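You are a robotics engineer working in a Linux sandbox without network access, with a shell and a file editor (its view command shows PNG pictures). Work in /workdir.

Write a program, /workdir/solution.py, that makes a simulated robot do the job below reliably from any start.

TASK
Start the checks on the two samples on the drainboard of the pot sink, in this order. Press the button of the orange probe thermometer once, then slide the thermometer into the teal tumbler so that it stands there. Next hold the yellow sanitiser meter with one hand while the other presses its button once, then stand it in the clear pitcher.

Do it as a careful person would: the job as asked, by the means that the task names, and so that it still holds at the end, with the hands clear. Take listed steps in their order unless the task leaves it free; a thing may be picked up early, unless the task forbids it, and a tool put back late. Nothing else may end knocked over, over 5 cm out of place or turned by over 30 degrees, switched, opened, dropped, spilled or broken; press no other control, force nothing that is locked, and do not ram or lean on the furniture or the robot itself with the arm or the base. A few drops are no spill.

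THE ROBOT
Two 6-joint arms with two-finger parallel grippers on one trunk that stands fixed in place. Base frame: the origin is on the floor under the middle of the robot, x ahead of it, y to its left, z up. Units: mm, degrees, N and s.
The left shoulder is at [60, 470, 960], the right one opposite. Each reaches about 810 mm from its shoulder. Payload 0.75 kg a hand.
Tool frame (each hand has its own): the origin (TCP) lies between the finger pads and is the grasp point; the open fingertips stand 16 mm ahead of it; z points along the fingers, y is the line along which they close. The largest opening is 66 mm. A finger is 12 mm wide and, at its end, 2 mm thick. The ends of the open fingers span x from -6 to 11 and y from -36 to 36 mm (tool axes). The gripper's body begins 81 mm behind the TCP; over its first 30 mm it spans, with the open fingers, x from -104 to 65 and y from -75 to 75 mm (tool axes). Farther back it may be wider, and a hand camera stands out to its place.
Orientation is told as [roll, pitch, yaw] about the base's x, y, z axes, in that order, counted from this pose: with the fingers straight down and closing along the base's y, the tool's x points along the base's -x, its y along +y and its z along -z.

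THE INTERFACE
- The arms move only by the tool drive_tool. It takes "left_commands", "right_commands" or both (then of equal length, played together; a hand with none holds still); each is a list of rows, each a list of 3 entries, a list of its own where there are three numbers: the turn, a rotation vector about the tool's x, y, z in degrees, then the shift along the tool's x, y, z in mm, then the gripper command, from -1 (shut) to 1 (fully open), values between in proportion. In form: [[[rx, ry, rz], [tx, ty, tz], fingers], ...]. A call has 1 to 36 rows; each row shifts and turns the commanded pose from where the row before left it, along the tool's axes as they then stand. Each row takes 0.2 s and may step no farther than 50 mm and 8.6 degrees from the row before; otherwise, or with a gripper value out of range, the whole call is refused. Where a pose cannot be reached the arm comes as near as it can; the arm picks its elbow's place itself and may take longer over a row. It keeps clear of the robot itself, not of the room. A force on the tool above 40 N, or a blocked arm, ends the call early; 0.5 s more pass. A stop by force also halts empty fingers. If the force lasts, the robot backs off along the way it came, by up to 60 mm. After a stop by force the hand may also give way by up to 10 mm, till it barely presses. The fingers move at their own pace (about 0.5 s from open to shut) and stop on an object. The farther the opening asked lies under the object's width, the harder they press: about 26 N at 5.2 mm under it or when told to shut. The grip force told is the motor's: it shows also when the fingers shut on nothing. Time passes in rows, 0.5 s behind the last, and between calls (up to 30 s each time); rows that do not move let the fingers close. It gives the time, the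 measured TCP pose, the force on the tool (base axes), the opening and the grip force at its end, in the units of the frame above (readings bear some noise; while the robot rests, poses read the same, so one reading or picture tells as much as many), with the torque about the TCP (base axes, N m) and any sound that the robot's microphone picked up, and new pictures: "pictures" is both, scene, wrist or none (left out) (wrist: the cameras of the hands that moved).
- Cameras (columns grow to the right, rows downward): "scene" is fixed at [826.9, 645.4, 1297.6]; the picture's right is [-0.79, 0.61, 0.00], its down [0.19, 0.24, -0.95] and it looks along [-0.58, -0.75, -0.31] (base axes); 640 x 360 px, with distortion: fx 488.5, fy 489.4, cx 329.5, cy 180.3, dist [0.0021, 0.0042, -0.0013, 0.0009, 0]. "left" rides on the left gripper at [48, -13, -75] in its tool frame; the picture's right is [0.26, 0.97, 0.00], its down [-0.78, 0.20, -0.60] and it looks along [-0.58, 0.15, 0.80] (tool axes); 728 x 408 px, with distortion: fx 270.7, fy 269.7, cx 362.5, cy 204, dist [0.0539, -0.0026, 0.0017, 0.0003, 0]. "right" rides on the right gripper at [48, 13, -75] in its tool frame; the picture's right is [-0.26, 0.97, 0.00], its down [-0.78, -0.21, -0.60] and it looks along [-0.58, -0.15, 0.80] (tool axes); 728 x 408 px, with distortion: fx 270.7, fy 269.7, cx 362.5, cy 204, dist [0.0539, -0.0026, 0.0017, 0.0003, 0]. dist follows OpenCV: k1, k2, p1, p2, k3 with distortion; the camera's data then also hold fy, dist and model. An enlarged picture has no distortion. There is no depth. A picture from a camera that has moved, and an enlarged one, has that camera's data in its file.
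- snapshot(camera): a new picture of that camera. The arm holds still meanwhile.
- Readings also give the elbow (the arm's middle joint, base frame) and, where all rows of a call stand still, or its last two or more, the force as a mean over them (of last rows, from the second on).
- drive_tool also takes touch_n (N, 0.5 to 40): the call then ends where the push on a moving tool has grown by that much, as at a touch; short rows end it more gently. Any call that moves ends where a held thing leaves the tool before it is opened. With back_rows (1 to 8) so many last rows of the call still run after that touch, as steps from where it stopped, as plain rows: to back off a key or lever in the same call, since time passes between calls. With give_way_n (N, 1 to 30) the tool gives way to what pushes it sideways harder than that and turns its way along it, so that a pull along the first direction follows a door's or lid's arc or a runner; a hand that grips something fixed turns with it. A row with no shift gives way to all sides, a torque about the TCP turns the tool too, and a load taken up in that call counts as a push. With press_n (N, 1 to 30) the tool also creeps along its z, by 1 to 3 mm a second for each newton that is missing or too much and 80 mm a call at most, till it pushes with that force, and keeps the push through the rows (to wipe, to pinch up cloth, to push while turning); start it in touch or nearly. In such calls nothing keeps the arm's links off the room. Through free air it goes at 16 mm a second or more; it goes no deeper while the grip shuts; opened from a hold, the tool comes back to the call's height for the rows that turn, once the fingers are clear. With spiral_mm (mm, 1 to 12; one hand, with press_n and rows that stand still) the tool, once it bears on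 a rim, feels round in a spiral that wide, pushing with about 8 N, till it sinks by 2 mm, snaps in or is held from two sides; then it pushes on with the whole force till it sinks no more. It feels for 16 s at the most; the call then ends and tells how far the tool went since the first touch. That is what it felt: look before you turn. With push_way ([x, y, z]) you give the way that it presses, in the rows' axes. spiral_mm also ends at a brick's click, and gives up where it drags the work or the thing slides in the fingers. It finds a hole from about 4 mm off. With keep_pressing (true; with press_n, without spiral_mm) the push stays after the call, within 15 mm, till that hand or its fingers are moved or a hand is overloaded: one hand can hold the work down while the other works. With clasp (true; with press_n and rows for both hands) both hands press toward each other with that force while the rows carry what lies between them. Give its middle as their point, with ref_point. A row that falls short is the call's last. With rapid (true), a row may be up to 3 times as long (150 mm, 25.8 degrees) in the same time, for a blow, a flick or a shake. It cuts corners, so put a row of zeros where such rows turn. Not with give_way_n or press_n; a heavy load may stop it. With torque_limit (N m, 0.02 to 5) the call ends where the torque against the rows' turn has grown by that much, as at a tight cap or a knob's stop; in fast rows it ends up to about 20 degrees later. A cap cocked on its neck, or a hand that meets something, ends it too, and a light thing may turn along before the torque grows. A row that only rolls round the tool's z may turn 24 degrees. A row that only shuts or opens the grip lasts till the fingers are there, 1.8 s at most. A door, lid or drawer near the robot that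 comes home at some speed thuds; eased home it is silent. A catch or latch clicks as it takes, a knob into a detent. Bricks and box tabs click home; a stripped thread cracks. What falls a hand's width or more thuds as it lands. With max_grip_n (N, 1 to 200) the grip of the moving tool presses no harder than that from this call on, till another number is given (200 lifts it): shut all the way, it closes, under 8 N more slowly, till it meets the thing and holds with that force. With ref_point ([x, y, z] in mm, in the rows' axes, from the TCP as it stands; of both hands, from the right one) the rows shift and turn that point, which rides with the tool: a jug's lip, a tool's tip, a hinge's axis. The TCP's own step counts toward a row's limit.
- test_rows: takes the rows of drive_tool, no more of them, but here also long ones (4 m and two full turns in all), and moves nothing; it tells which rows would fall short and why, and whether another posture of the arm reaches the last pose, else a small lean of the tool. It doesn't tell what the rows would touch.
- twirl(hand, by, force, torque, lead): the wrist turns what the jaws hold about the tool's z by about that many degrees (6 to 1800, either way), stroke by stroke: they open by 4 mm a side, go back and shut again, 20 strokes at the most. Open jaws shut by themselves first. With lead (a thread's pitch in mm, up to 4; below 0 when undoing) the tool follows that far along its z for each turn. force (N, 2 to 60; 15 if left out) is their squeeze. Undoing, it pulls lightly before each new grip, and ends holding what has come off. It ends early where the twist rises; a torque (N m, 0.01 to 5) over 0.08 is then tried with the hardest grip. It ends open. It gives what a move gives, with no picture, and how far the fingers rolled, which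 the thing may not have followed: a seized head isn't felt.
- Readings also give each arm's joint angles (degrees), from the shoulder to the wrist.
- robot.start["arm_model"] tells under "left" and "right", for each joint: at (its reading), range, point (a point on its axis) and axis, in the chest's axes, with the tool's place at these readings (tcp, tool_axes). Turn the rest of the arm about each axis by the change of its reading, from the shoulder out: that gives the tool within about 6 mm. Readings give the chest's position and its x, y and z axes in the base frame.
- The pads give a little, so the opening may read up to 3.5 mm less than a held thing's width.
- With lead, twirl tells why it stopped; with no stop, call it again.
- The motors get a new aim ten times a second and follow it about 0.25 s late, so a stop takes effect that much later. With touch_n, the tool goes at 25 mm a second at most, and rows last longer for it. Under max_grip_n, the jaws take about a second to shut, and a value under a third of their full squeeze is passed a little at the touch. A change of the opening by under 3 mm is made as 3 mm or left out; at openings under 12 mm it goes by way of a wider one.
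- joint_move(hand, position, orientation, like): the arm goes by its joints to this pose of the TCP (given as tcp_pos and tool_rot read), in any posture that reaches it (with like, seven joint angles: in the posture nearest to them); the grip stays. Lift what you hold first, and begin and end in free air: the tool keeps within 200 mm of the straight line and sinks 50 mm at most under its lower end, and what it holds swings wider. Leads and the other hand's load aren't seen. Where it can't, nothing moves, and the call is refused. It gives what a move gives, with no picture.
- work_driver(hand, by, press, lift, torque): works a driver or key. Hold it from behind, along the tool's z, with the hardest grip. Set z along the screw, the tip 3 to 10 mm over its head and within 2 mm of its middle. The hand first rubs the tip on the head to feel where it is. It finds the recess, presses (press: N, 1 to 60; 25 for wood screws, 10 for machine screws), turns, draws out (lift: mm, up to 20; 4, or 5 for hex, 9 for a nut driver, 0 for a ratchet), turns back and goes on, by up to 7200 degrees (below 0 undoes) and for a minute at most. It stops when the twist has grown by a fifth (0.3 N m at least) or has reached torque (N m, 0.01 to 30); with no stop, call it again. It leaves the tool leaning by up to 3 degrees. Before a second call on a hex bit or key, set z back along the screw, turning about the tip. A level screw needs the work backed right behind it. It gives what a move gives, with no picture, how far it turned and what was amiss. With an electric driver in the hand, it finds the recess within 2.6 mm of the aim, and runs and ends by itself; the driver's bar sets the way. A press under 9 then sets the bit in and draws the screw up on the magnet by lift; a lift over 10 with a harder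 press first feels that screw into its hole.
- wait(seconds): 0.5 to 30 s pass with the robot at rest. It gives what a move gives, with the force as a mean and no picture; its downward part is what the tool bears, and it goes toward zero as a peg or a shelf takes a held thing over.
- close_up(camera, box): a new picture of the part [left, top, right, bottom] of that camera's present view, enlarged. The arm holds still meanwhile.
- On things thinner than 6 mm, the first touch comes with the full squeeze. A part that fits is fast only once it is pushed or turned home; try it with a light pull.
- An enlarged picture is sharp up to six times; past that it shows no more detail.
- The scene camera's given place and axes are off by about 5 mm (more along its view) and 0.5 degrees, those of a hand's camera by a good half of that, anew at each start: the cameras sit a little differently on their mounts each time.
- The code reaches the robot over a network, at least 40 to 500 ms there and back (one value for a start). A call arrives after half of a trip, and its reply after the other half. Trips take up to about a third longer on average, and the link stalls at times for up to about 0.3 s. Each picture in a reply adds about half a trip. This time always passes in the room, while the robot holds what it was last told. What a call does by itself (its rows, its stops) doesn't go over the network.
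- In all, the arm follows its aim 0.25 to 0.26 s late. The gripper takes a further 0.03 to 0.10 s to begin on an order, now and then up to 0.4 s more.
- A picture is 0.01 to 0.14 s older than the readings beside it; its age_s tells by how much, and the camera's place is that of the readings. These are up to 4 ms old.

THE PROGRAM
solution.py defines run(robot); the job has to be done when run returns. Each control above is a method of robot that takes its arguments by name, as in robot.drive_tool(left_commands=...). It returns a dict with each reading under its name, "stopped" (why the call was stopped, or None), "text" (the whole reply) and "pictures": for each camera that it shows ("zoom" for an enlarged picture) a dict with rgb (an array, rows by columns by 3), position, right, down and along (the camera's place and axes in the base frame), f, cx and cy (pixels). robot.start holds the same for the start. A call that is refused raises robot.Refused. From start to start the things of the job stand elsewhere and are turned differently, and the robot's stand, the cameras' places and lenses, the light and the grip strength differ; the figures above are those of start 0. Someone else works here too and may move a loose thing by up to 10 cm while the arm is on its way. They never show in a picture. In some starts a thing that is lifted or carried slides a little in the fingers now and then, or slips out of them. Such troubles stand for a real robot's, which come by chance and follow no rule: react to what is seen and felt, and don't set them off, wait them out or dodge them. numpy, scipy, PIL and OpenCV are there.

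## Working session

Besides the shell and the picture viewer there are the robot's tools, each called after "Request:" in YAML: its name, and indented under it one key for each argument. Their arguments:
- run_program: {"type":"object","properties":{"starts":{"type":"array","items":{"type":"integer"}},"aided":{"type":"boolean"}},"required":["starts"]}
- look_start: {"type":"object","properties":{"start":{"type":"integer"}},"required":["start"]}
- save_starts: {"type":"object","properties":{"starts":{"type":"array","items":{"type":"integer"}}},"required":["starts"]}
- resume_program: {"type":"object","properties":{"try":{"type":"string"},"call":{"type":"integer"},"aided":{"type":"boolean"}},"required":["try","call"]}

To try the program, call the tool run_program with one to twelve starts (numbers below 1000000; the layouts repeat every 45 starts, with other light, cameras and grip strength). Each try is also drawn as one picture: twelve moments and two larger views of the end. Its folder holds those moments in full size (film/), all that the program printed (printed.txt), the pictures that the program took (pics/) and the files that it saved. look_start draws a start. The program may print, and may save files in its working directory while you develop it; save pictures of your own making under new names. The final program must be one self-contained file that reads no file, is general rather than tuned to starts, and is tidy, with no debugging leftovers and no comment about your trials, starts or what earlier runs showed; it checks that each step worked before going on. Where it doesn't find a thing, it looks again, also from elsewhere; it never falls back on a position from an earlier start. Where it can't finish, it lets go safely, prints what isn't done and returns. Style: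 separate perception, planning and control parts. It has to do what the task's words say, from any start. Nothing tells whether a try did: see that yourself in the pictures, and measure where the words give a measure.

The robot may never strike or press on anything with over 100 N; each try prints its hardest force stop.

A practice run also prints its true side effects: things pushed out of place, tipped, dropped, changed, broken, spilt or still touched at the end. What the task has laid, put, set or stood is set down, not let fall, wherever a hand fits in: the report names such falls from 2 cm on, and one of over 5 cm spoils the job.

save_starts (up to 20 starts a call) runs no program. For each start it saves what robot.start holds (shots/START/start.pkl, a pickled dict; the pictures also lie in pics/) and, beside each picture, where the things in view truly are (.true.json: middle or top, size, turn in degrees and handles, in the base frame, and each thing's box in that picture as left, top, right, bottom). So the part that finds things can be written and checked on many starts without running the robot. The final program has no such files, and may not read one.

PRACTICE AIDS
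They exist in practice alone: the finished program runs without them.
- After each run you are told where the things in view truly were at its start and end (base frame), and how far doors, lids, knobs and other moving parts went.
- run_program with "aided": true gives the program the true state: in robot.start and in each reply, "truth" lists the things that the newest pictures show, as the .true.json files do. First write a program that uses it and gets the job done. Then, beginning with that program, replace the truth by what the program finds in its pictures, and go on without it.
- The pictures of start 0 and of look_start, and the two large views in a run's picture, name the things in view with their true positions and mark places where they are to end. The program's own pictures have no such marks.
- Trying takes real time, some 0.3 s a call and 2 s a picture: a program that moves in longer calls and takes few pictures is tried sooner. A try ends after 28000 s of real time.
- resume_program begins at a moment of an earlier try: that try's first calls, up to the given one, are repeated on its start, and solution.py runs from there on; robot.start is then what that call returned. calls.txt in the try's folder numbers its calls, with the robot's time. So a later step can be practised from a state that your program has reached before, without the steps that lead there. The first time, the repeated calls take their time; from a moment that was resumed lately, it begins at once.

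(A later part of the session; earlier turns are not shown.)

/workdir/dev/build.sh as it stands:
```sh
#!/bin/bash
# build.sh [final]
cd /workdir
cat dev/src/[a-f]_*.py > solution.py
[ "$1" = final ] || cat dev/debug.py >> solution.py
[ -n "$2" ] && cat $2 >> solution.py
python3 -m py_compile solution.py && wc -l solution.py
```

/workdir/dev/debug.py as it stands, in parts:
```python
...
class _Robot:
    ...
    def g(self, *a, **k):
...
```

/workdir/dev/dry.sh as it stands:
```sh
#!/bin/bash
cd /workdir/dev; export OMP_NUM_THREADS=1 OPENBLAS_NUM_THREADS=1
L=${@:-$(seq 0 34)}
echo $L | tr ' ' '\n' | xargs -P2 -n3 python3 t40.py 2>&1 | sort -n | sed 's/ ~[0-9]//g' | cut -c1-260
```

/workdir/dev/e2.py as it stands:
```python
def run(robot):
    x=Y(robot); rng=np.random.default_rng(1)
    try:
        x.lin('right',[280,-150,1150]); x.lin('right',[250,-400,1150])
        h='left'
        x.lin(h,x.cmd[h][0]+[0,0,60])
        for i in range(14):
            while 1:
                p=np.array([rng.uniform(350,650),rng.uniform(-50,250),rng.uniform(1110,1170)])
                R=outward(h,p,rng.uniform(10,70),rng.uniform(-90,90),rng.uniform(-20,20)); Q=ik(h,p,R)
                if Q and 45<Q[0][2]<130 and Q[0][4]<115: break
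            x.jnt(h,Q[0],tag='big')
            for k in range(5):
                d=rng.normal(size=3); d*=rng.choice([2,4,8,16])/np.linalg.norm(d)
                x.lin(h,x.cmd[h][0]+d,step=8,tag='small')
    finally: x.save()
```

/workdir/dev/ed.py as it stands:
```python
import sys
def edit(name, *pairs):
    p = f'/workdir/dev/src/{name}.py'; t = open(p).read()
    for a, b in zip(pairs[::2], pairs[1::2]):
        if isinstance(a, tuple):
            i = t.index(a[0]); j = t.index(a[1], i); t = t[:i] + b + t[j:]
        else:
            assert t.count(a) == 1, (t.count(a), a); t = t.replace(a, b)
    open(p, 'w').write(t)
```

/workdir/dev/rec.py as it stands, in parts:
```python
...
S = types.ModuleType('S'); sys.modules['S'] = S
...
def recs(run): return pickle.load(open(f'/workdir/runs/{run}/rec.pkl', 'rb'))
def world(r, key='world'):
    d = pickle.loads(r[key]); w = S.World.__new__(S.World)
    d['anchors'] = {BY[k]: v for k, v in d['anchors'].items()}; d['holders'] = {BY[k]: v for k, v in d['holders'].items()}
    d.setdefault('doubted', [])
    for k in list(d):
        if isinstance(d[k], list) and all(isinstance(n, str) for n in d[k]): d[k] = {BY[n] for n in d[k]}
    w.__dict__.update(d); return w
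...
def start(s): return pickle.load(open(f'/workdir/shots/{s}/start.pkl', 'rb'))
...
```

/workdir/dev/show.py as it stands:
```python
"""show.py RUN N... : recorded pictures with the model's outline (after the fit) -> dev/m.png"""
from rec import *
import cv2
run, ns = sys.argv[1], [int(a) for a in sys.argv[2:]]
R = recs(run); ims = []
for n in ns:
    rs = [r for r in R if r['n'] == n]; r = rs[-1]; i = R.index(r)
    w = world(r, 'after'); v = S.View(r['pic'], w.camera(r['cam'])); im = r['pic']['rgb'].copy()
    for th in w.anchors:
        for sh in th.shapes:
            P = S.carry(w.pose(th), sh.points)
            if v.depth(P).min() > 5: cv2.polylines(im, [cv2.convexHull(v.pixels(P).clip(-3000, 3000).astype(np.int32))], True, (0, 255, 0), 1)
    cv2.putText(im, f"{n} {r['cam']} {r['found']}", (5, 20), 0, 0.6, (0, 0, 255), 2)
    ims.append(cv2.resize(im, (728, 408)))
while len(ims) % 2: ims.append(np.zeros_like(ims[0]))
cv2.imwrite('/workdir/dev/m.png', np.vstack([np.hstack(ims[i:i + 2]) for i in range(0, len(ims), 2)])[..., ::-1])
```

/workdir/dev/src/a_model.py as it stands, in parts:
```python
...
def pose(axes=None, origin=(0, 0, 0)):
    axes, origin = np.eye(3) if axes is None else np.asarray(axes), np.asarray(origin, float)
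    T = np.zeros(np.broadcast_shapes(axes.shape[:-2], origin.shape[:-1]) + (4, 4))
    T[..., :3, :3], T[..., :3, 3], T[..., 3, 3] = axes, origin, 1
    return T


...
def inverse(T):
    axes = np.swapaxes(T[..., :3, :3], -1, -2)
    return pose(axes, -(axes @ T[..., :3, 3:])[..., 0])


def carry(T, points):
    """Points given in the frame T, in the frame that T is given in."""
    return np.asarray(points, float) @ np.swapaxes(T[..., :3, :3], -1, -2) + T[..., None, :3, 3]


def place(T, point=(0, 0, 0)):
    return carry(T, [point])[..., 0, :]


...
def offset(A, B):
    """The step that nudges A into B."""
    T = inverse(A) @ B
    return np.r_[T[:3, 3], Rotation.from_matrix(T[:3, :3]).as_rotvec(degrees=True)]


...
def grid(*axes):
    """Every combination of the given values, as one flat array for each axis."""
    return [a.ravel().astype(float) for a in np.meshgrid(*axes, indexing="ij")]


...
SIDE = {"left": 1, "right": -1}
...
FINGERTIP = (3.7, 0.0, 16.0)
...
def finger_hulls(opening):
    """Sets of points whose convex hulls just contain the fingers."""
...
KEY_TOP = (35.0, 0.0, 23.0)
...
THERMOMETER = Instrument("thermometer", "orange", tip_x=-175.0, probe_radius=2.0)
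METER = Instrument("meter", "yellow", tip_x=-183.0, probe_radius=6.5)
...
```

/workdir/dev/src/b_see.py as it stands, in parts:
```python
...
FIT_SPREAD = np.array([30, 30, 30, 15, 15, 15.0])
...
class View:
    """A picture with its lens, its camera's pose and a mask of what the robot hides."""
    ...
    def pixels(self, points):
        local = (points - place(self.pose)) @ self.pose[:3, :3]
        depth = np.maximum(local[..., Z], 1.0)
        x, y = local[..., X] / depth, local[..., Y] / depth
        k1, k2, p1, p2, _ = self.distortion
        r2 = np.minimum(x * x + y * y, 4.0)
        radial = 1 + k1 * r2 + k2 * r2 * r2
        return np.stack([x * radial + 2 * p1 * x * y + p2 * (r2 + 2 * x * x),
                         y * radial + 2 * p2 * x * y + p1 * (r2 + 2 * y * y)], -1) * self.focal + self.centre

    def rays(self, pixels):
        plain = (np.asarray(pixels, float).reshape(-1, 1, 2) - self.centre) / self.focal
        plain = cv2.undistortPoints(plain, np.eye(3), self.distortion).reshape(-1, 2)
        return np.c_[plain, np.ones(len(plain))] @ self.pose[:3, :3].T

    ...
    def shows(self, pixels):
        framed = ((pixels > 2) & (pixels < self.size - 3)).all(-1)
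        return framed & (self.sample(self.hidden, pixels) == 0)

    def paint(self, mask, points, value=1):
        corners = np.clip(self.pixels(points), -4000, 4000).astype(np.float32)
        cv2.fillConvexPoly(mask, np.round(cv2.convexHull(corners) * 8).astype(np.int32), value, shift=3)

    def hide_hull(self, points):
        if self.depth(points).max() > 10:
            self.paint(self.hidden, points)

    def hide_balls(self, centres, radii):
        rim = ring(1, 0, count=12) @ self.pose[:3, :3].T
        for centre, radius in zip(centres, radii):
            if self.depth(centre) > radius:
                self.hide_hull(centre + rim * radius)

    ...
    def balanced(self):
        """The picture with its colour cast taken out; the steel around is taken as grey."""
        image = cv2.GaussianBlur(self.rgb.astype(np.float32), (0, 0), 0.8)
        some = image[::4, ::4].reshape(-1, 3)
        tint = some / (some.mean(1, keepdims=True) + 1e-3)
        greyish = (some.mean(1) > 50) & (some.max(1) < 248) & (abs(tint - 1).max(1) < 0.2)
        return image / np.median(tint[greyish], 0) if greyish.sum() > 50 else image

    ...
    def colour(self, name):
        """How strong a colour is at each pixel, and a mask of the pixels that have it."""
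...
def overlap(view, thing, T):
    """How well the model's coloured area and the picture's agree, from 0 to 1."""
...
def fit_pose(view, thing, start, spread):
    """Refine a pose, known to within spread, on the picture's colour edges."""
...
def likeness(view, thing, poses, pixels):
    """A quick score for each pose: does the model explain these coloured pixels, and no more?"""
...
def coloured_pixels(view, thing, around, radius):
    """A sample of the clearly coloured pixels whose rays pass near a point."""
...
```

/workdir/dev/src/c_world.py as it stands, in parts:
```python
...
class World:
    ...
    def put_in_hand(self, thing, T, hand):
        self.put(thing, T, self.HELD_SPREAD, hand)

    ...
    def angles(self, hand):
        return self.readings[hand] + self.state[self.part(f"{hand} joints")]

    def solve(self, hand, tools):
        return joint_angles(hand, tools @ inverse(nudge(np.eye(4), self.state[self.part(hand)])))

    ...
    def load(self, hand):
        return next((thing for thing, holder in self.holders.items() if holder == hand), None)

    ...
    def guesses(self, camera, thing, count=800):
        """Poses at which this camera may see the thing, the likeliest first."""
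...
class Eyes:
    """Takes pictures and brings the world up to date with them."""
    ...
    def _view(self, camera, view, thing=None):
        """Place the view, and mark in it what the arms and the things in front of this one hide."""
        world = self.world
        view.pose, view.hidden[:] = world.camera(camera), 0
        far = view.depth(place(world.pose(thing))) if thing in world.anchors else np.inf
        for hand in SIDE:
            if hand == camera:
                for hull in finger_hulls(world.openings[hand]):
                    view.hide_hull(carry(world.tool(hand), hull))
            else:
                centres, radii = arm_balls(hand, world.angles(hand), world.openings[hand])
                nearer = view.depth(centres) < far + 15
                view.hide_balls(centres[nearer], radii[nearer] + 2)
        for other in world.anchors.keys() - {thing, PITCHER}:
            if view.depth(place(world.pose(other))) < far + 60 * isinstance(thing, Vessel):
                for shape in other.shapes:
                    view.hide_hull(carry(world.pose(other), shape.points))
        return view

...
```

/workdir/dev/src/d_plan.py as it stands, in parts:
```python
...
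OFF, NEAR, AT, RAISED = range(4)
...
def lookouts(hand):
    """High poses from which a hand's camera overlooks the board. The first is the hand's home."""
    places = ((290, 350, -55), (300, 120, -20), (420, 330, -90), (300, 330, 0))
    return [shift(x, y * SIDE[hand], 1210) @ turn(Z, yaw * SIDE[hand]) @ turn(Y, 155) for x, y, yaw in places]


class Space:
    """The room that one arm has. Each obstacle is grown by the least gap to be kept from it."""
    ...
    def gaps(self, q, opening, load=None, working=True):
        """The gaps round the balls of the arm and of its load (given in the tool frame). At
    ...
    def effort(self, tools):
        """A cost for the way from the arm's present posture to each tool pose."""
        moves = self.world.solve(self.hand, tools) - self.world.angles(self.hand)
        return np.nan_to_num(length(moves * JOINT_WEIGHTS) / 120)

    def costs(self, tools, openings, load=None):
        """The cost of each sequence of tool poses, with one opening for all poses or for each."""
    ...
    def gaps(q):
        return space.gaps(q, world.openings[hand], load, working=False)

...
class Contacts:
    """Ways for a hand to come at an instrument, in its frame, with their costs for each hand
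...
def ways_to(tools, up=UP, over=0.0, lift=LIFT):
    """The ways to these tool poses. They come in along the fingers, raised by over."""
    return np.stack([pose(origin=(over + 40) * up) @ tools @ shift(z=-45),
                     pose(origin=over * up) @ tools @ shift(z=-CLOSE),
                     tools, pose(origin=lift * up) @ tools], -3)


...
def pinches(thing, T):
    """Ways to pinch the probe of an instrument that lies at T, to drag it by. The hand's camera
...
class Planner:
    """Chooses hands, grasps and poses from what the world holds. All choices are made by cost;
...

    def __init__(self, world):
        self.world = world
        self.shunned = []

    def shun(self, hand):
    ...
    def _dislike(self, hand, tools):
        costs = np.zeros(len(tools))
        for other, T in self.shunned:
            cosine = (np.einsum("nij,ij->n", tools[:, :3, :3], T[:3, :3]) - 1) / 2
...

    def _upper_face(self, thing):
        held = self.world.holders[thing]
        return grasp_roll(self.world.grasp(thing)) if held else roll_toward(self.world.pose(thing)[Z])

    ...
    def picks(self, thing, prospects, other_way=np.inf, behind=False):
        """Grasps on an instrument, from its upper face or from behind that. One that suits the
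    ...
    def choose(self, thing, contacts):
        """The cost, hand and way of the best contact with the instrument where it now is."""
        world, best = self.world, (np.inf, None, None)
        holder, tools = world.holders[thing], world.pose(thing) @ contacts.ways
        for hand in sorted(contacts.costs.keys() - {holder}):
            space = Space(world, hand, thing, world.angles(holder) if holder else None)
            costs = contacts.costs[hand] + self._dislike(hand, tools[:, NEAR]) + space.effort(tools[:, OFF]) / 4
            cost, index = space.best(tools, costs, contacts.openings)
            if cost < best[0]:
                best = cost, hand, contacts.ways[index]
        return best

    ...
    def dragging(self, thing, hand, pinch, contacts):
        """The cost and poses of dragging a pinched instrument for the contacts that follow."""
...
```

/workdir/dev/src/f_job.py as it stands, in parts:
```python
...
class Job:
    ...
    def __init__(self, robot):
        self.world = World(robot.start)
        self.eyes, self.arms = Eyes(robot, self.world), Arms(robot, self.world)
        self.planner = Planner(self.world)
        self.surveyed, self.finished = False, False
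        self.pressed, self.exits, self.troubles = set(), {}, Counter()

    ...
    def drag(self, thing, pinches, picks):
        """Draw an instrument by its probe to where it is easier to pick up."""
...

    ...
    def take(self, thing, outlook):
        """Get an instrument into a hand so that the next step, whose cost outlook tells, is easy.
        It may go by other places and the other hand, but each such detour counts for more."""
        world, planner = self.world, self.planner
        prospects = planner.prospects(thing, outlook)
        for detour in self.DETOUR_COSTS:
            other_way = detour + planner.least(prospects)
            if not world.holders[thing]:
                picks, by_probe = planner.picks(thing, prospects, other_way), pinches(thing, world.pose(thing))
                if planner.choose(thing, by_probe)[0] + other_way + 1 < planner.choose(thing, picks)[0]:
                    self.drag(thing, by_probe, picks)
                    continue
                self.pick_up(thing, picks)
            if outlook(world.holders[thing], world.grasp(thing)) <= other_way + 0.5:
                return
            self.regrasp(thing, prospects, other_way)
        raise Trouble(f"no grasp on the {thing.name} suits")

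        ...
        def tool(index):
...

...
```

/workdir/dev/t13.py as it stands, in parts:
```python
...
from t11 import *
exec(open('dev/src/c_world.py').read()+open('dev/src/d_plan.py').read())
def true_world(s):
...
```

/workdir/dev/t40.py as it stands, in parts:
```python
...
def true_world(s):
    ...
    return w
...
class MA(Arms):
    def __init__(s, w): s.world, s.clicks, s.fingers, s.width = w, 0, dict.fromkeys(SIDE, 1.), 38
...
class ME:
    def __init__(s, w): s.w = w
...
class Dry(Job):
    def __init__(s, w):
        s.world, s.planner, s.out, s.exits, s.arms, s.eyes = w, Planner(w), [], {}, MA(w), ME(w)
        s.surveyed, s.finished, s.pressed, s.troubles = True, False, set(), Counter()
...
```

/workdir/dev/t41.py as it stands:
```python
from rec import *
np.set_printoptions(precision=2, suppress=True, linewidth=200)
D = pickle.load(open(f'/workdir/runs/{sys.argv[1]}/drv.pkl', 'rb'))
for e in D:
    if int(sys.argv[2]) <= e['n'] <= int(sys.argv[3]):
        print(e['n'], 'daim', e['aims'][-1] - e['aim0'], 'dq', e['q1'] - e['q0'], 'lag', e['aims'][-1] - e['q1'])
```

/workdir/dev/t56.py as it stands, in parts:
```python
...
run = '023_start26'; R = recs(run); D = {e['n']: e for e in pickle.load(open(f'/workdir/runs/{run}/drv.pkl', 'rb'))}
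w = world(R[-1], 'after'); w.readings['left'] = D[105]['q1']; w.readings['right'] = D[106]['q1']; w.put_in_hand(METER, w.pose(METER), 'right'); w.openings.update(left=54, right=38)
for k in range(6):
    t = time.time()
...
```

View /workdir/dev/m.png

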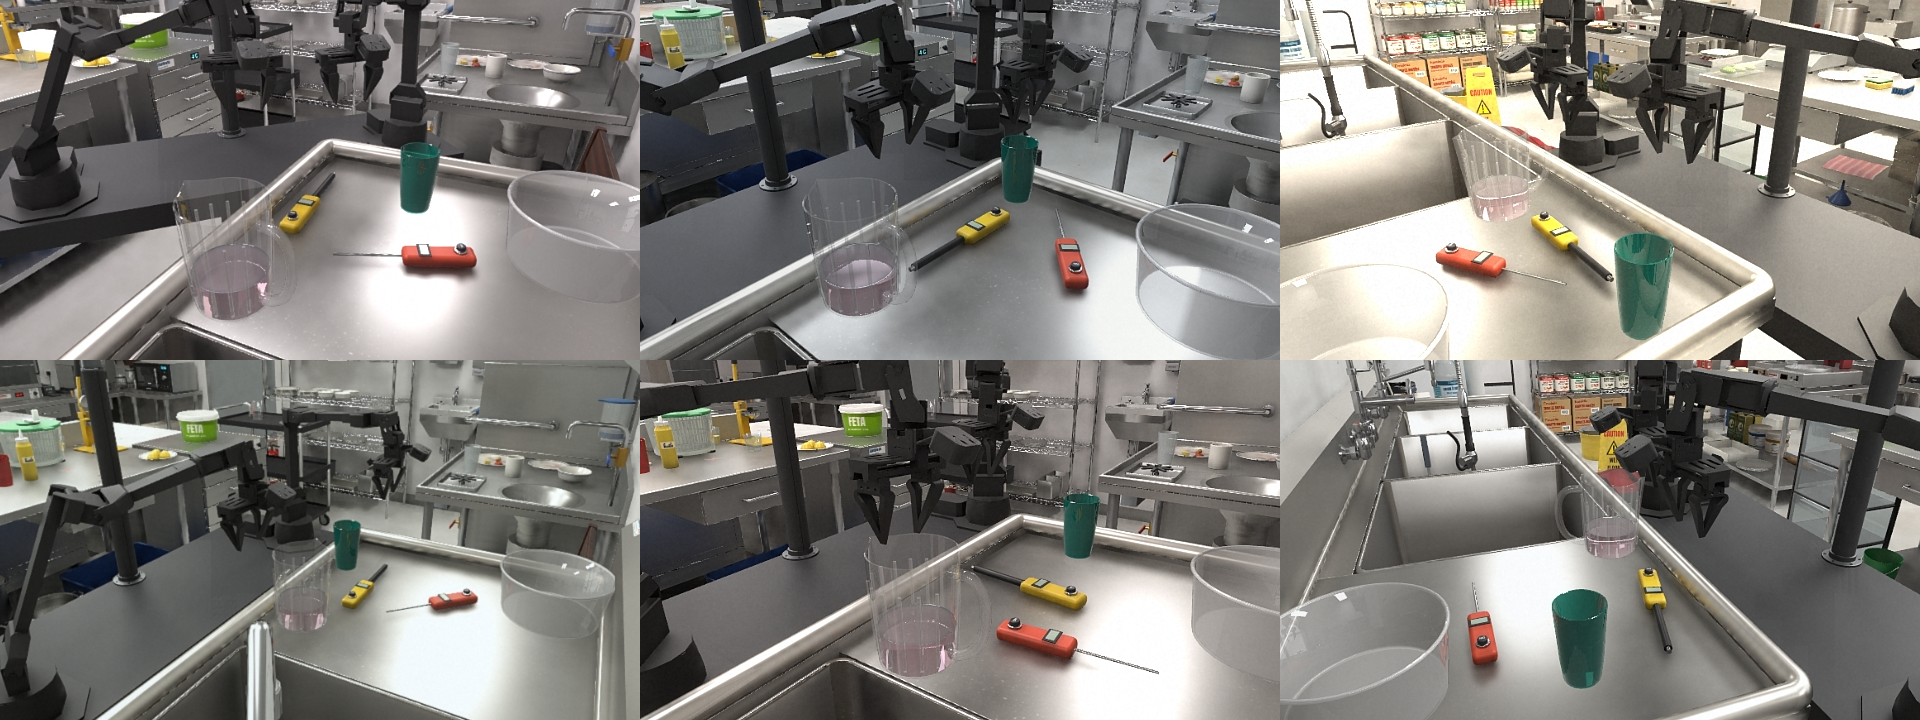

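```bash
cd /workdir/dev; python3 show.py 023_start3 17 && cp m.png m2.png; python3 show.py 023_start13 20 39 && python3 -c "
import cv2, numpy as np
a=cv2.imread('m.png'); b=cv2.imread('m2.png')[:, :728]; cv2.imwrite('m.png', cv2.resize(np.hstack([a,b]), None, fx=.75, fy=.75, interpolation=cv2.INTER_AREA))"; python3 t41.py 023_start13 20 30
```

```text
21 daim [ 0.42  5.31 -5.09 -0.25 -0.91  0.35] dq [ 0.2  5.1 -4.1 -0.2 -1.   0.2] lag [ 0.25 -0.61  0.08 -0.25 -0.46  0.38]
22 daim [-0.35  0.1   2.2  -0.05 -1.34  0.14] dq [ 0.   0.1  1.5 -0.4 -1.2  0.6] lag [-0.1  -0.61  0.78  0.11 -0.6  -0.08]
23 daim [-0.03  0.05  0.25  0.56 -0.46 -0.59] dq [ 0.   0.3  0.2  0.5 -0.4 -0.6] lag [-0.14 -0.87  0.83  0.17 -0.66 -0.06]
24 daim [-0.03 -2.81  0.33 -0.47 -0.43  0.5 ] dq [-0.2 -0.1  0.3  0.  -0.3  0.2] lag [ 0.03 -3.58  0.85 -0.3  -0.79  0.24]
25 daim [ 0.41 -0.04  0.34 -0.11 -0.47  0.04] dq [ 0.3  0.  -0.1 -0.6  0.   0.4] lag [ 0.14 -3.61  1.29  0.18 -1.26 -0.12]
26 daim [-0.41 -0.02  0.6   0.6  -0.69 -0.55] dq [-0.2 -0.3  1.1  0.7 -1.5 -0.3] lag [-0.07 -3.33  0.79  0.08 -0.45 -0.37]
27 daim [-0.02  2.87  0.14 -0.55  0.34  0.  ] dq [ 0.   0.1  0.1 -0.3  0.2 -0.1] lag [-0.09 -0.56  0.83 -0.17 -0.3  -0.27]
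28 daim [ 0.    0.15  0.26 -0.02 -0.7   0.43] dq [0.  0.4 0.  0.  0.2 0. ] lag [-0.09 -0.81  1.09 -0.18 -1.2   0.16]
29 daim [ 0.    0.07  0.44 -0.02 -0.67  0.09] dq [ 0.   0.1  0.1 -0.3 -0.6  0.3] lag [-0.09 -0.84  1.44  0.09 -1.27 -0.05]
30 daim [ 0.   -3.19 -5.05  0.66  4.9  -0.72] dq [-0.1 -0.7 -3.6  0.5  3.7 -0.5] lag [ 0.01 -3.33 -0.01  0.25 -0.07 -0.28]
```

View /workdir/dev/m.png

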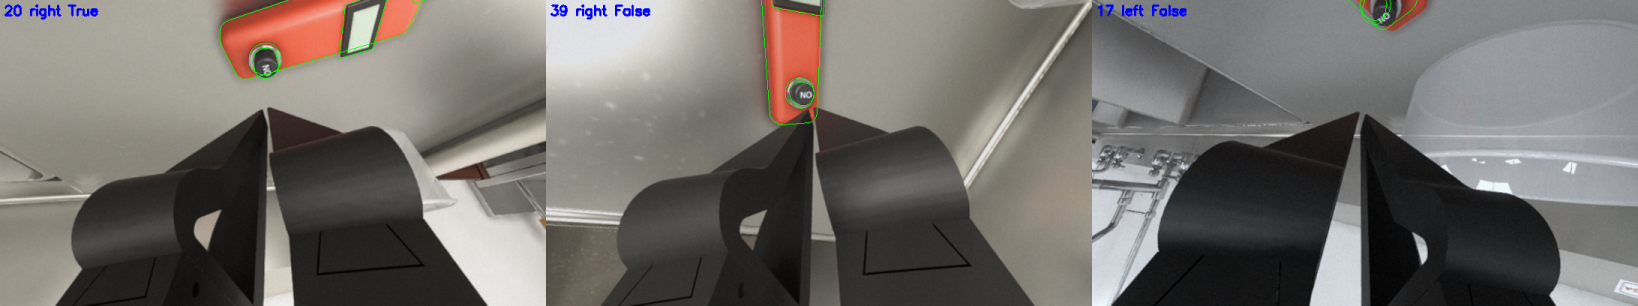

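```bash
cd /workdir/dev; cat > t57.py <<'E'
from rec import *
globals().update({k: v for k, v in S.__dict__.items() if not k.startswith('__') and k != 'start'})
run = '023_start13'; R = recs(run); D = {e['n']: e for e in pickle.load(open(f'/workdir/runs/{run}/drv.pkl', 'rb'))}
r = [r for r in R if r['n'] == 39][-1]; w = world(r); e = Eyes(None, w); th = THERMOMETER
v = e._view('right', View(r['pic'], np.eye(4)), th); g = w.guesses('right', th)
px = coloured_pixels(v, th, place(g).mean(0), 100); sc = likeness(v, th, g, px); print(sc.max(), sc[0], offset(g[0], g[sc.argmax()]))
for T in (g[0], g[sc.argmax()]):
    s = fit_pose(v, th, T, FIT_SPREAD); print(s and (s.quality, overlap(v, th, s.pose), offset(g[0], s.pose)))
import cv2; cv2.imwrite('m.png', np.hstack([v.colour('orange')[1] * 200 + v.hidden * 50, v.balanced[..., 0].clip(0, 255).astype(np.uint8)]))
for n0, ns in ((20, range(21, 30)), (50, range(51, 57))):
    w = world([r for r in R if r['n'] == n0][-1], 'after')
    for n in ns: w.readings['right'] = D[n]['q1']; print(n, place(inverse(w.pose(th)) @ w.tool('right'), FINGERTIP) - KEY_TOP, end=' ')
    print()
E
python3 t57.py; cat > ../solution.py <<'E'
def run(robot):
    robot.snapshot(camera="right")
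    robot.close_up(camera="right", box=[280, 60, 440, 200])
E
```

```text
2.0833333333333335 2.0555555555555554 [-0.2 -0.6  0.1  0.1 -0.  -0. ]
None
None
21 [-0.7  3.9 15.8] 22 [0.6 2.8 6.3] 23 [-1.1  3.1  2.1] 24 [1.2 3.3 1.7] 25 [-0.4  3.5  2.5] 26 [-0.5  4.7  0.8] 27 [ 0.5  3.7 -1.4] 28 [ 0.6  2.8 -6.3] 29 [ 1.4  4.4 -7. ] 
51 [-3.4  1.4 16.2] 52 [-3.3  1.4  7.1] 53 [-3.9  1.9  5.6] 54 [-4.2  1.9  4.7] 55 [-3.3  2.4  3.7] 56 [-4.   2.5  2.6] 
```

Request:
resume_program:
  try: "023_start13"
  call: 29

```text
start 13: the program ran to its end; ended at 48 s after 2 calls; force stops 0; side effects: probe is still touched; picture: runs/024_start13/film.png
truly, at the start (base frame, mm): probe thermometer on key middle [577.0, -82.0, 922.0], slid to -0.0 (shut 0.0, open 4.0); probe thermometer middle [529.0, -3.0, 904.0], turned -149.0 degrees; teal cup top [429.0, 228.0, 897.0], turned 20.0 degrees; sanitiser meter middle [402.0, 8.0, 904.0], turned 178.0 degrees; sanitiser meter on key middle [399.0, -88.0, 922.0], slid to -0.0 (shut 0.0, open 4.0); pitcher middle [399.0, -207.0, 977.0], turned 180.0 degrees; tumbler middle [429.0, 228.0, 956.0], turned 20.0 degrees
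truly, at the end (base frame, mm): probe thermometer on key middle [605.0, -170.0, 922.0], slid to -0.0 (shut 0.0, open 4.0); probe thermometer middle [563.0, -87.0, 904.0], turned -153.0 degrees; teal cup top [429.0, 228.0, 897.0], turned 20.0 degrees; sanitiser meter middle [402.0, 8.0, 904.0], turned 178.0 degrees; sanitiser meter on key middle [399.0, -88.0, 922.0], slid to -0.0 (shut 0.0, open 4.0); pitcher middle [399.0, -207.0, 977.0], turned 180.0 degrees; round tub middle [771.0, 130.0, 947.0], turned -90.0 degrees; tumbler middle [429.0, 228.0, 956.0], turned 20.0 degrees
truly, parts that move: probe thermometer on key slides from 0 (shut) to 4 (open) mm: -0 at the start, -0 to -0 on the way, -0 at the end; sanitiser meter on key slides from 0 (shut) to 4 (open) mm: -0 at the start, -0 to -0 on the way, -0 at the end
```

View /workdir/dev/m.png

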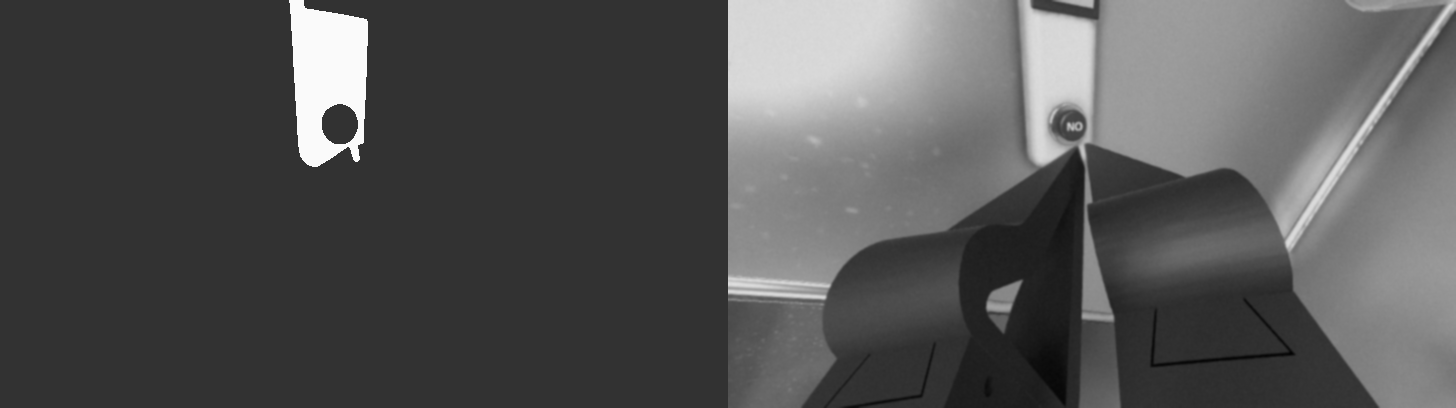

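```bash
cd /workdir/dev; cat > x.py <<'E'
from ed import edit
edit('b_see',
('        depth = np.maximum(local[..., Z], 1.0)', '    def rays('), '''        plain = local[..., :2] / np.maximum(local[..., Z:], 5.0)
        x, y = np.moveaxis(plain.clip(-1.6, 1.6), -1, 0)
        k1, k2, p1, p2, _ = self.distortion
        r2 = x * x + y * y
        radial = k1 * r2 + k2 * r2 * r2
        bent = np.stack([x * radial + 2 * p1 * x * y + p2 * (r2 + 2 * x * x),
                         y * radial + 2 * p2 * x * y + p1 * (r2 + 2 * y * y)], -1)
        return (plain + bent) * self.focal + self.centre

''',
'np.clip(self.pixels(points), -4000, 4000)', 'np.clip(self.pixels(points), -30000, 30000)',
'''    def hide_balls(''', '''    def hide_fingers(self, tool, opening):
        for hull in finger_hulls(opening):
            self.hide_hull(carry(tool, hull))

    def hide_balls(''')
edit('c_world',
'''                for hull in finger_hulls(world.openings[hand]):
                    view.hide_hull(carry(world.tool(hand), hull))
''', '''                view.hide_fingers(world.tool(hand), world.openings[hand])
''')
edit('d_plan',
'''    def __init__(self, world):
        self.world = world
        self.shunned = []
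''', '''    def __init__(self, world, pictures):
        """Of the pictures, only the lenses are used."""
        self.world, self.pictures = world, pictures
        self.shunned = []
''',
'''    def _upper_face(''', '''    def _blindness(self, hand, contacts):
        """A cost for ways on which the hand's camera shows little of the instrument's body."""
        points, shares = np.c_[tuple(grid(range(-54, 55, 18), (-17, 17), (8,)))], []
        for stage in (OFF, NEAR):
            view = View(self.pictures[hand], self.world.mounts[hand])
            view.hide_fingers(np.eye(4), contacts.openings[stage])
            shares.append(view.shows(view.pixels(carry(inverse(contacts.ways[:, stage]), points))).mean(-1))
        return 8 * (1 - np.min(shares, 0) / 0.6).clip(0) ** 2

    def _upper_face(''',
'''            costs = contacts.costs[hand] + self._dislike(hand, tools[:, NEAR]) + space.effort(tools[:, OFF]) / 4
''', '''            costs = (contacts.costs[hand] + self._blindness(hand, contacts) + self._dislike(hand, tools[:, NEAR])
                     + space.effort(tools[:, OFF]) / 4)
''')
edit('f_job',
'Planner(self.world)', 'Planner(self.world, robot.start["pictures"])',
'''        for detour in self.DETOUR_COSTS:
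''', '''        drag_cost = 1.0
        for detour in self.DETOUR_COSTS:
''',
'''                if planner.choose(thing, by_probe)[0] + other_way + 1 < planner.choose(thing, picks)[0]:
                    self.drag(thing, by_probe, picks)
''', '''                if planner.choose(thing, by_probe)[0] + other_way + drag_cost < planner.choose(thing, picks)[0]:
                    self.drag(thing, by_probe, picks)
                    drag_cost += 5
''')
E
python3 x.py; sed -i 's/Planner(w)/Planner(w, start(0)["pictures"])/' t40.py; python3 t57.py | head -3
cat > t58.py <<'E'
from t40 import *
P = Planner(true_world(0), start(0)['pictures'])
for name, C in (('press', P.PRESSES), ('pick', P.picks(METER, {h: np.zeros(len(P.GRASPS)) for h in SIDE})), ('pinch', pinches(THERMOMETER, P.world.pose(THERMOMETER)))):
    b = P._blindness('left', C); print(name, np.percentile(b, [25, 50, 75, 90, 100]))
b = P._blindness('left', Contacts(ways_to(P.GRASPS), None, (54,) * 4)).reshape(6, 11, 2); print(b[..., 0]); print(b[..., 1])
print(P._blindness('left', pinches(THERMOMETER, P.world.pose(THERMOMETER))).reshape(3, 9, 7)[..., 0])
E
python3 t58.py
cat >> t56.py <<'E'
sp = Space(w, 'left', partner=w.angles('right')); q0 = w.angles('left'); g0 = sp.gaps(q0, 54, working=False); i = np.argsort(g0)[:8]; print(q0, i, g0[i])
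q1 = w.solve('left', lookouts('left')[0]); print(sp.gaps(q1, 54, working=False).min())
for j in range(6):
    for s in (-3, 3): print(j, s, sp.gaps(q0 + s * np.eye(6)[j], 54, working=False)[i])
E
sed -i 's/range(6):$/range(1):/;' t56.py; sed -i 's/^for j in range(1)/for j in range(6)/' t56.py; python3 t56.py
```

```text
2.2430555555555554 2.2118055555555554 [ 1.6  0.7 -0.2  0.5  0.5 -0.2]
(np.float64(0.9700950550037382), np.float64(0.9700950550037382), array([-0.4,  0.2,  1.4, -0.4,  0.8,  0.2]))
(np.float64(0.9701014415376401), np.float64(0.9701014415376401), array([-0.4,  0.2,  1.4, -0.4,  0.8,  0.2]))
press [0.  0.  1.3 3.3 8. ]
pick [0.  0.  0.  0.2 0.7]
pinch [0.  0.  0.  0.8 4.6]
[[0.  0.  0.  0.2 0.2 0.  0.2 0.2 0.2 0.2 0.2]
 [0.  0.  0.  0.  0.  0.  0.  0.  0.  0.  0. ]
 [0.  0.  0.  0.  0.  0.  0.  0.  0.  0.  0. ]
 [0.  0.  0.  0.  0.  0.  0.  0.  0.  0.  0. ]
 [0.  0.  0.  0.  0.  0.  0.  0.  0.  0.  0. ]
 [0.  0.  0.  0.  0.  0.  0.  0.  0.  0.  0. ]]
[[0.  0.  0.  0.  0.  0.  0.  0.  0.  0.  0. ]
 [0.  0.  0.  0.  0.  0.  0.  0.  0.  0.  0. ]
 [0.  0.  0.  0.  0.  0.  0.  0.  0.  0.  0. ]
 [0.  0.  0.  0.  0.  0.  0.  0.  0.  0.  0. ]
 [0.  0.  0.  0.  0.  0.  0.  0.  0.  0.  0. ]
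 [0.7 0.7 0.7 0.2 0.2 0.2 0.2 0.2 0.2 0.  0. ]]
[[0.  0.  0.  0.  0.  0.  0.  0.  0. ]
 [0.  0.  0.  0.  0.  0.  0.  0.2 0.7]
 [0.  0.  0.  0.  0.  0.  0.2 2.2 4.6]]
no free way for the left hand 1.9
[ 30.1  36.6  93.6 126.7  92.3  45.3] [ 1  8  2  7  0  9 39 38] [-11.9 -11.4  -9.8  -9.1  -9.   -8.7  -7.5  -2.4]
40.57020538655479
0 -3 [ 14.9  -5.7  18.8  -8.1  14.3  -0.3 -27.  -15.6]
0 3 [-15.3   8.7 -27.3  14.3  -4.7   5.2  12.5  13.6]
1 -3 [-15.9  -4.3 -13.6  -2.2 -13.9  -2.3 -11.4   0.7]
1 3 [ -7.5 -17.3  -5.6 -14.7  -4.7 -13.7  -5.3  -3.1]
2 -3 [ -9.  -14.9  -5.6 -14.2  -7.2 -11.1  -8.2  -6.3]
2 3 [-12.2  -5.1 -11.9  -5.8 -13.3  -2.8  -6.3   2.3]
3 -3 [-20.4  -5.  -16.4  -3.  -16.9  -2.4  -7.5  -2.4]
3 3 [ -2.1 -13.7  -1.4 -15.3  -1.6 -12.3  -7.5  -2.4]
4 -3 [ -5.2 -20.2  -3.1 -17.8  -2.7 -15.4  -7.5  -2.4]
4 3 [-14.6  -1.4 -13.7  -0.7 -16.1  -0.3  -7.5  -2.4]
5 -3 [-11.6 -11.7  -9.6  -9.4  -8.7  -9.   -7.5  -2.4]
5 3 [-12.2 -11.1 -10.   -8.7  -9.3  -8.5  -7.5  -2.4]
```

```bash
cd /workdir/dev; python3 - <<'E'
t=open('t56.py').read()
t=t.replace("w.readings['left'] = D[105]['q1']; w.readings['right'] = D[106]['q1']; w.put_in_hand(METER, w.pose(METER), 'right');", "w.readings['right'] = D[106]['q1']; w.put_in_hand(METER, w.pose(METER), 'right'); w.readings['left'] = D[105]['q1'];").replace('for k in range(1)','for k in range(5)')
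open('t56.py','w').write(t[:t.index('for j in')])
E
python3 t56.py; time ./dry.sh
```

```text
[[38, 13, 100, 124, 102, 57], [15, -26, 89, 16, 97, -35]] 0.4
[[37, 17, 103, 134, 112, 39], [31, -9, 89, 70, 89, 11], [15, -26, 89, 16, 97, -35]] 0.8
[[39, 12, 98, 148, 88, 50], [15, -26, 89, 16, 97, -35]] 0.5
[[39, 21, 101, 129, 111, 46], [37, 8, 98, 93, 108, 26], [15, -26, 89, 16, 97, -35]] 0.4
[[37, 20, 105, 119, 87, -5], [34, -6, 96, 49, 104, 16], [15, -26, 89, 16, 97, -35]] 0.8
[ 30.1  36.6  93.6 126.7  92.3  45.3] [39 38 40 24 25 37 33 26] [-7.5 -2.4  4.8 11.4 11.7 21.8 24.3 27.9]
40.57020538655479
0 P r1.7 t43 j52 G r5.4 -25/20/0A j43 M3.4(371,13,140)z150r90 H l0.3 10/10/0A180 I0.0 | G r2.6 10/-30/0A M2.0(360,-42,140)z55r0 P l1.3 t43 >(360,-17,134) G r2.1 10/10/8A j49 I0.6 | 14s
1 P l0.3 t15 G l0.3 -8/10/0A I0.0 | G l2.4 10/-30/0A M2.3(409,59,-119)z55r-30 P r1.4 t43 >(409,54,-104) G r3.0 10/20/-8A j49 I0.8 | 14s
2 P r1.3 t30 j49 G r2.6 10/-20/-8A j51 I0.7 | G r3.0 10/-40/0A M2.3(477,-32,121)z55r30 P l0.8 t30 >(357,-88,150) G r1.0 10/10/0A I0.5 | 14s
3 P l1.8 t30 j45 DRAG l1.9 -110/11/-27B j46 >(544,126,82) G l4.3 -8/20/8A j48 I0.0 | G l6.0 10/-30/-8B M2.8(453,52,-56)z55r-0 P r2.7 t55 M5.4(424,24,-41)z210r41 H r3.0 44/-0/0A180 I1.6 | 12s
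4 P l0.9 t30 G l1.8 -8/30/0A j48 I0.0 | G l2.7 -8/-30/0A M1.5(357,58,-140)z55r-0 P r0.7 t30 >(357,53,-150) G r1.3 10/20/0A I0.5 | 12s
5 P l2.2 t43 DRAG l0.7 -110/-21/-15B >(543,159,44) G l1.8 10/-10/8A j44 I0.0 | G l2.8 10/-30/0A M1.9(405,115,-99)z55r0 P r1.3 t43 >(407,-0,-104) G r1.4 10/20/0A I0.9 | 15s
6 P l0.2 t15 G l0.2 -8/10/0A I0.0 | G l2.7 10/-30/0A M2.8(356,57,-140)z95r-30 P r1.6 t43 >(356,112,-75) G l2.2 10/10/0A I0.9 | 14s
7 P l0.7 t30 G l1.2 10/40/0A I0.1 | G l3.9 44/50/0A M2.3(475,19,79)z55r-0 P r2.2 t55 >(475,-71,164) G r1.3 28/20/0A j49 I0.0 | 15s
8 P l0.7 t30 G l3.0 10/-10/-15A j49 I0.0 | G l2.4 10/-30/0A M2.3(356,59,-140)z55r-0 P r1.3 t43 >(356,84,-135) G r2.2 10/30/0A I0.6 | 15s
9 P r1.0 t30 G r3.9 10/-21/-15A j50 I0.4 | G l3.0 10/-40/0A M1.6(357,-92,-80)z55r0 P r0.8 t30 >(357,-92,-90) G r0.8 10/20/0A I0.4 | 15s
10 P l1.1 t30 DRAG r1.5 -135/-22/-27B >(496,107,109) G l1.4 -8/10/8A j51 I0.0 | G l4.6 28/-40/8A M1.9(460,-42,-100)z55r-30 P r1.1 t30 >(460,-17,-75) G r2.2 10/20/-8A j50 I0.8 | 13s
11 P l0.7 t30 G l0.6 -8/30/0A I0.0 | G r3.4 10/-30/8A j52 M2.2(358,12,140)z55r0 P l1.3 t43 >(358,-18,150) G r1.6 10/10/8A I0.6 | 12s
12 P l1.5 t43 G l3.1 -8/-30/0B >(445,69,-75) G l0.9 10/-10/0A j50 I0.0 | G r3.5 10/-30/8A M2.8(355,64,120)z95r30 P l1.4 t43 M6.9(415,9,-40)z210r-90 H l4.2 -42/-10/-0B-180 M3.2(415,9,-0)z270r-25 H r1.1 10/20/0A I0.4 | 14s
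13 P r2.8 t43 DRAG l0.5 -135/-20/0B !no way to drag the thermometer! G l4.3 -25/-50/0B >(327,-12,-105) G l2.4 -8/-10/0A I0.8 | G l2.7 10/-30/0A j52 M2.2(417,-37,-120)z55r-30 P r1.4 t43 >(357,-42,-105) G r0.8 10/10/0A I0.5 | 16s
14 P r1.3 t43 DRAG r1.5 -110/-0/-27B >(429,-11,108) G l1.2 -8/20/0A j45 I0.1 | G r3.1 10/-30/0A M1.9(357,26,80)z55r-0 P l1.3 t43 >(357,-84,135) G r1.0 10/10/0A I0.5 | 15s
15 P l0.7 t30 G l1.4 -8/30/8A I0.0 | DRAG l1.6 -160/-40/0B >(455,38,-90) G l2.5 10/-30/0A M2.3(414,111,-119)z55r-0 P r1.5 t43 >(416,51,-119) G r1.7 28/20/0A I0.4 | 17s
16 P l0.6 t15 G l0.2 -8/10/0A I0.0 | DRAG l1.7 -110/-0/-15B >(439,60,-76) G l2.7 10/-30/0A M1.9(407,62,-80)z55r-0 P r1.3 t43 >(408,2,-104) G r1.2 10/20/0A I0.7 | 16s
17 P l0.6 t15 DRAG l0.4 -110/-0/0B >(465,213,74) G l1.9 -8/-10/0A I0.7 | G l3.5 10/-20/0A M2.7(356,59,-120)z55r0 P r2.4 t55 >(356,59,-120) G r1.1 10/20/0A I0.4 | 14s
18 P l1.5 t43 DRAG l1.2 -110/-11/-27B >(569,318,91) G l0.5 -8/20/0A I0.0 | G l5.4 10/-0/-8A >(462,340,-179) G l3.1 10/-20/0A M5.0(405,159,-179)z95r-0 P r3.0 t55 M4.5(468,-5,-90)z270r0 H r1.5 28/20/0A180 I0.5 | 18s
19 P l0.9 t30 DRAG l1.4 -110/22/-27B >(501,100,112) G l0.5 -8/20/0A I0.0 | G l2.5 10/-30/0A M2.3(409,-43,-140)z55r-30 P r1.4 t43 >(409,37,-90) G r1.9 28/20/-8A I0.4 | 15s
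20 P l0.7 t30 G l3.2 -8/21/15A j47 I0.0 | G l2.4 10/-30/0A M2.0(409,61,-80)z55r0 P r1.3 t43 >(409,31,-120) G r1.0 10/20/0A I0.4 | 15s
21 P r0.7 t30 G r3.7 28/30/0A >(357,-92,-104) G r1.2 -8/-0/0A I1.1 | G r4.6 -8/10/0A >(417,-151,-59) G r2.3 10/-30/0A M2.6(357,-92,160)z55r-0 P l1.4 t43 >(357,-92,150) G r1.0 10/10/0A I0.5 | 16s
22 P l0.7 t30 G l1.1 10/-10/-8A I0.0 | G l3.1 10/-30/-8A M2.3(409,-49,-119)z55r-30 P r1.4 t43 >(408,1,-89) G r2.2 10/10/-8A j49 I0.9 | 13s
23 P l3.0 t55 j51 DRAG l2.7 -110/-13/38B j46 >(461,101,-140) G l1.0 -8/10/-8A I0.0 | G l6.5 10/-31/15A M2.3(478,119,-81)z55r-30 P r0.9 t30 >(418,95,-106) G r2.4 28/30/-8A I0.4 | 14s
24 P r0.9 t15 j50 G r3.3 -8/20/0A >(385,-43,165) G l0.9 -8/30/0A I0.0 | G l2.5 10/-30/0A M2.9(475,18,-40)z95r-30 P r1.3 t43 >(385,-13,-90) G r0.8 28/20/0A I0.0 | 17s
25 P l0.5 t15 G l5.0 44/40/8A I0.2 | G l3.2 10/-40/0A M2.4(405,57,-140)z95r-30 P r0.8 t30 M4.6(415,2,-119)z330r-41 H r1.3 28/20/0A180 I0.4 | 13s
26 P l0.3 t15 G l0.7 -8/-0/0A j48 I0.0 | G l3.9 10/-30/8A M1.7(458,56,-100)z55r-30 P r0.9 t30 M4.9(420,-109,-90)z210r0 H r1.9 44/10/0A180 I0.8 | 12s
27 P r1.4 t43 DRAG l1.0 -110/-40/0B >(477,-197,-74) G r0.8 -8/-0/0A I0.7 | G r2.8 10/-30/0A M2.4(357,-145,140)z55r-0 P l1.4 t43 >(357,-150,150) G r1.0 10/10/0A I0.5 | 16s
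28 P l0.8 t30 G l1.6 28/30/0A I0.1 | G l4.7 28/30/0B M5.2(405,74,140)z95r30 P r5.2 t55 >(435,-11,180) G r1.8 28/20/0A j48 I0.5 | 15s
29 P l0.8 t30 G l3.4 10/-10/-15A j45 I0.0 | G r5.2 -25/-0/0A >(359,-77,-75) G r3.7 10/-20/-8A j52 M3.3(358,-42,140)z55r0 P l1.6 t43 >(419,-77,-59) G r3.8 10/-0/0A j44 I1.9 | 21s
30 P r0.7 t30 DRAG l0.8 -110/-31/15B >(486,-92,-96) G r4.5 -8/20/0A >(386,14,-135) G l1.3 10/-10/-8A j51 I0.0 | DRAG r9.5 -110/22/-27B j52 >(344,-80,-116) G l3.9 10/-30/-8A M2.3(356,-96,-120)z55r-30 P r1.4 t43 >(356,-76,-90) G r0.9 10/10/0A I0.5 | 14s
31 P l1.9 t43 DRAG r3.4 -160/-36/-38B j49 >(512,90,120) G l0.5 -8/20/0A I0.0 | G l3.4 -8/-30/0A M1.6(357,56,-119)z55r-30 P r0.8 t30 >(356,81,-104) G r1.8 28/20/0A I0.4 | 14s
32 P l0.7 t30 G l3.5 10/21/-15A j44 I0.0 | G l2.4 10/-30/0A M1.9(358,56,-120)z55r-0 P r1.4 t43 >(358,51,-105) G r1.4 10/20/0A I0.7 | 13s
33 P l1.0 t30 G l3.9 10/41/15A j47 I0.0 | G l6.0 10/-21/15A j45 M2.9(357,13,-120)z55r-30 P r1.4 t43 M4.1(417,-42,-99)z270r-41 H r1.3 28/20/0A180 I0.1 | 13s
34 P l1.3 t43 DRAG l2.8 -110/36/-38B >(562,263,72) G l0.9 -8/-0/8A I0.0 | G l2.4 10/-30/0A M3.2(356,56,-119)z55r-0 P r1.3 t43 >(356,51,-104) G r1.0 10/20/0A I0.6 | 15s
real	4m18.302s
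user	7m21.828s
sys	1m7.746s
```

```bash
cd /workdir/dev; cat > x.py <<'E'
from ed import edit
t = open('src/d_plan.py').read()
open('src/d_plan.py', 'w').write(t.rstrip('\n') + '''

    def worth_dragging(self, thing, by_probe, picks, other_way):
        """Whether an instrument is better dragged by its probe before it is picked up."""
        (cost, hand, way), direct = self.choose(thing, by_probe), self.choose(thing, picks)[0]
        return (cost + other_way + 1 < direct
                and cost + self.dragging(thing, hand, way[AT], picks)[0] + 1 < direct)


''')
edit('f_job',
'        drag_cost = 1.0\n', '',
'''                if planner.choose(thing, by_probe)[0] + other_way + drag_cost < planner.choose(thing, picks)[0]:
''', '''                if planner.worth_dragging(thing, by_probe, picks, other_way):
''', '                    drag_cost += 5\n', '')
E
python3 x.py; ./dry.sh 13 30; cd ..; dev/build.sh debug
```

```text
13 P r2.8 t43 G l4.3 -42/-40/0B j51 >(327,-12,-105) G l2.4 -8/-10/0A I0.8 | G l2.7 10/-30/0A j52 M2.2(417,-37,-120)z55r-30 P r1.4 t43 >(357,-42,-105) G r0.8 10/10/0A I0.5 | 14s
30 P r0.7 t30 G r5.0 44/20/-8A j50 >(416,44,-135) G l1.3 10/-0/-8A j50 I0.0 | DRAG r9.5 -110/22/-27B j52 >(344,-80,-116) G l4.1 10/-30/-8A M2.3(356,-96,-120)z55r-30 P r1.4 t43 >(356,-76,-90) G r0.9 10/10/0A I0.5 | 13s
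2046 solution.py
```

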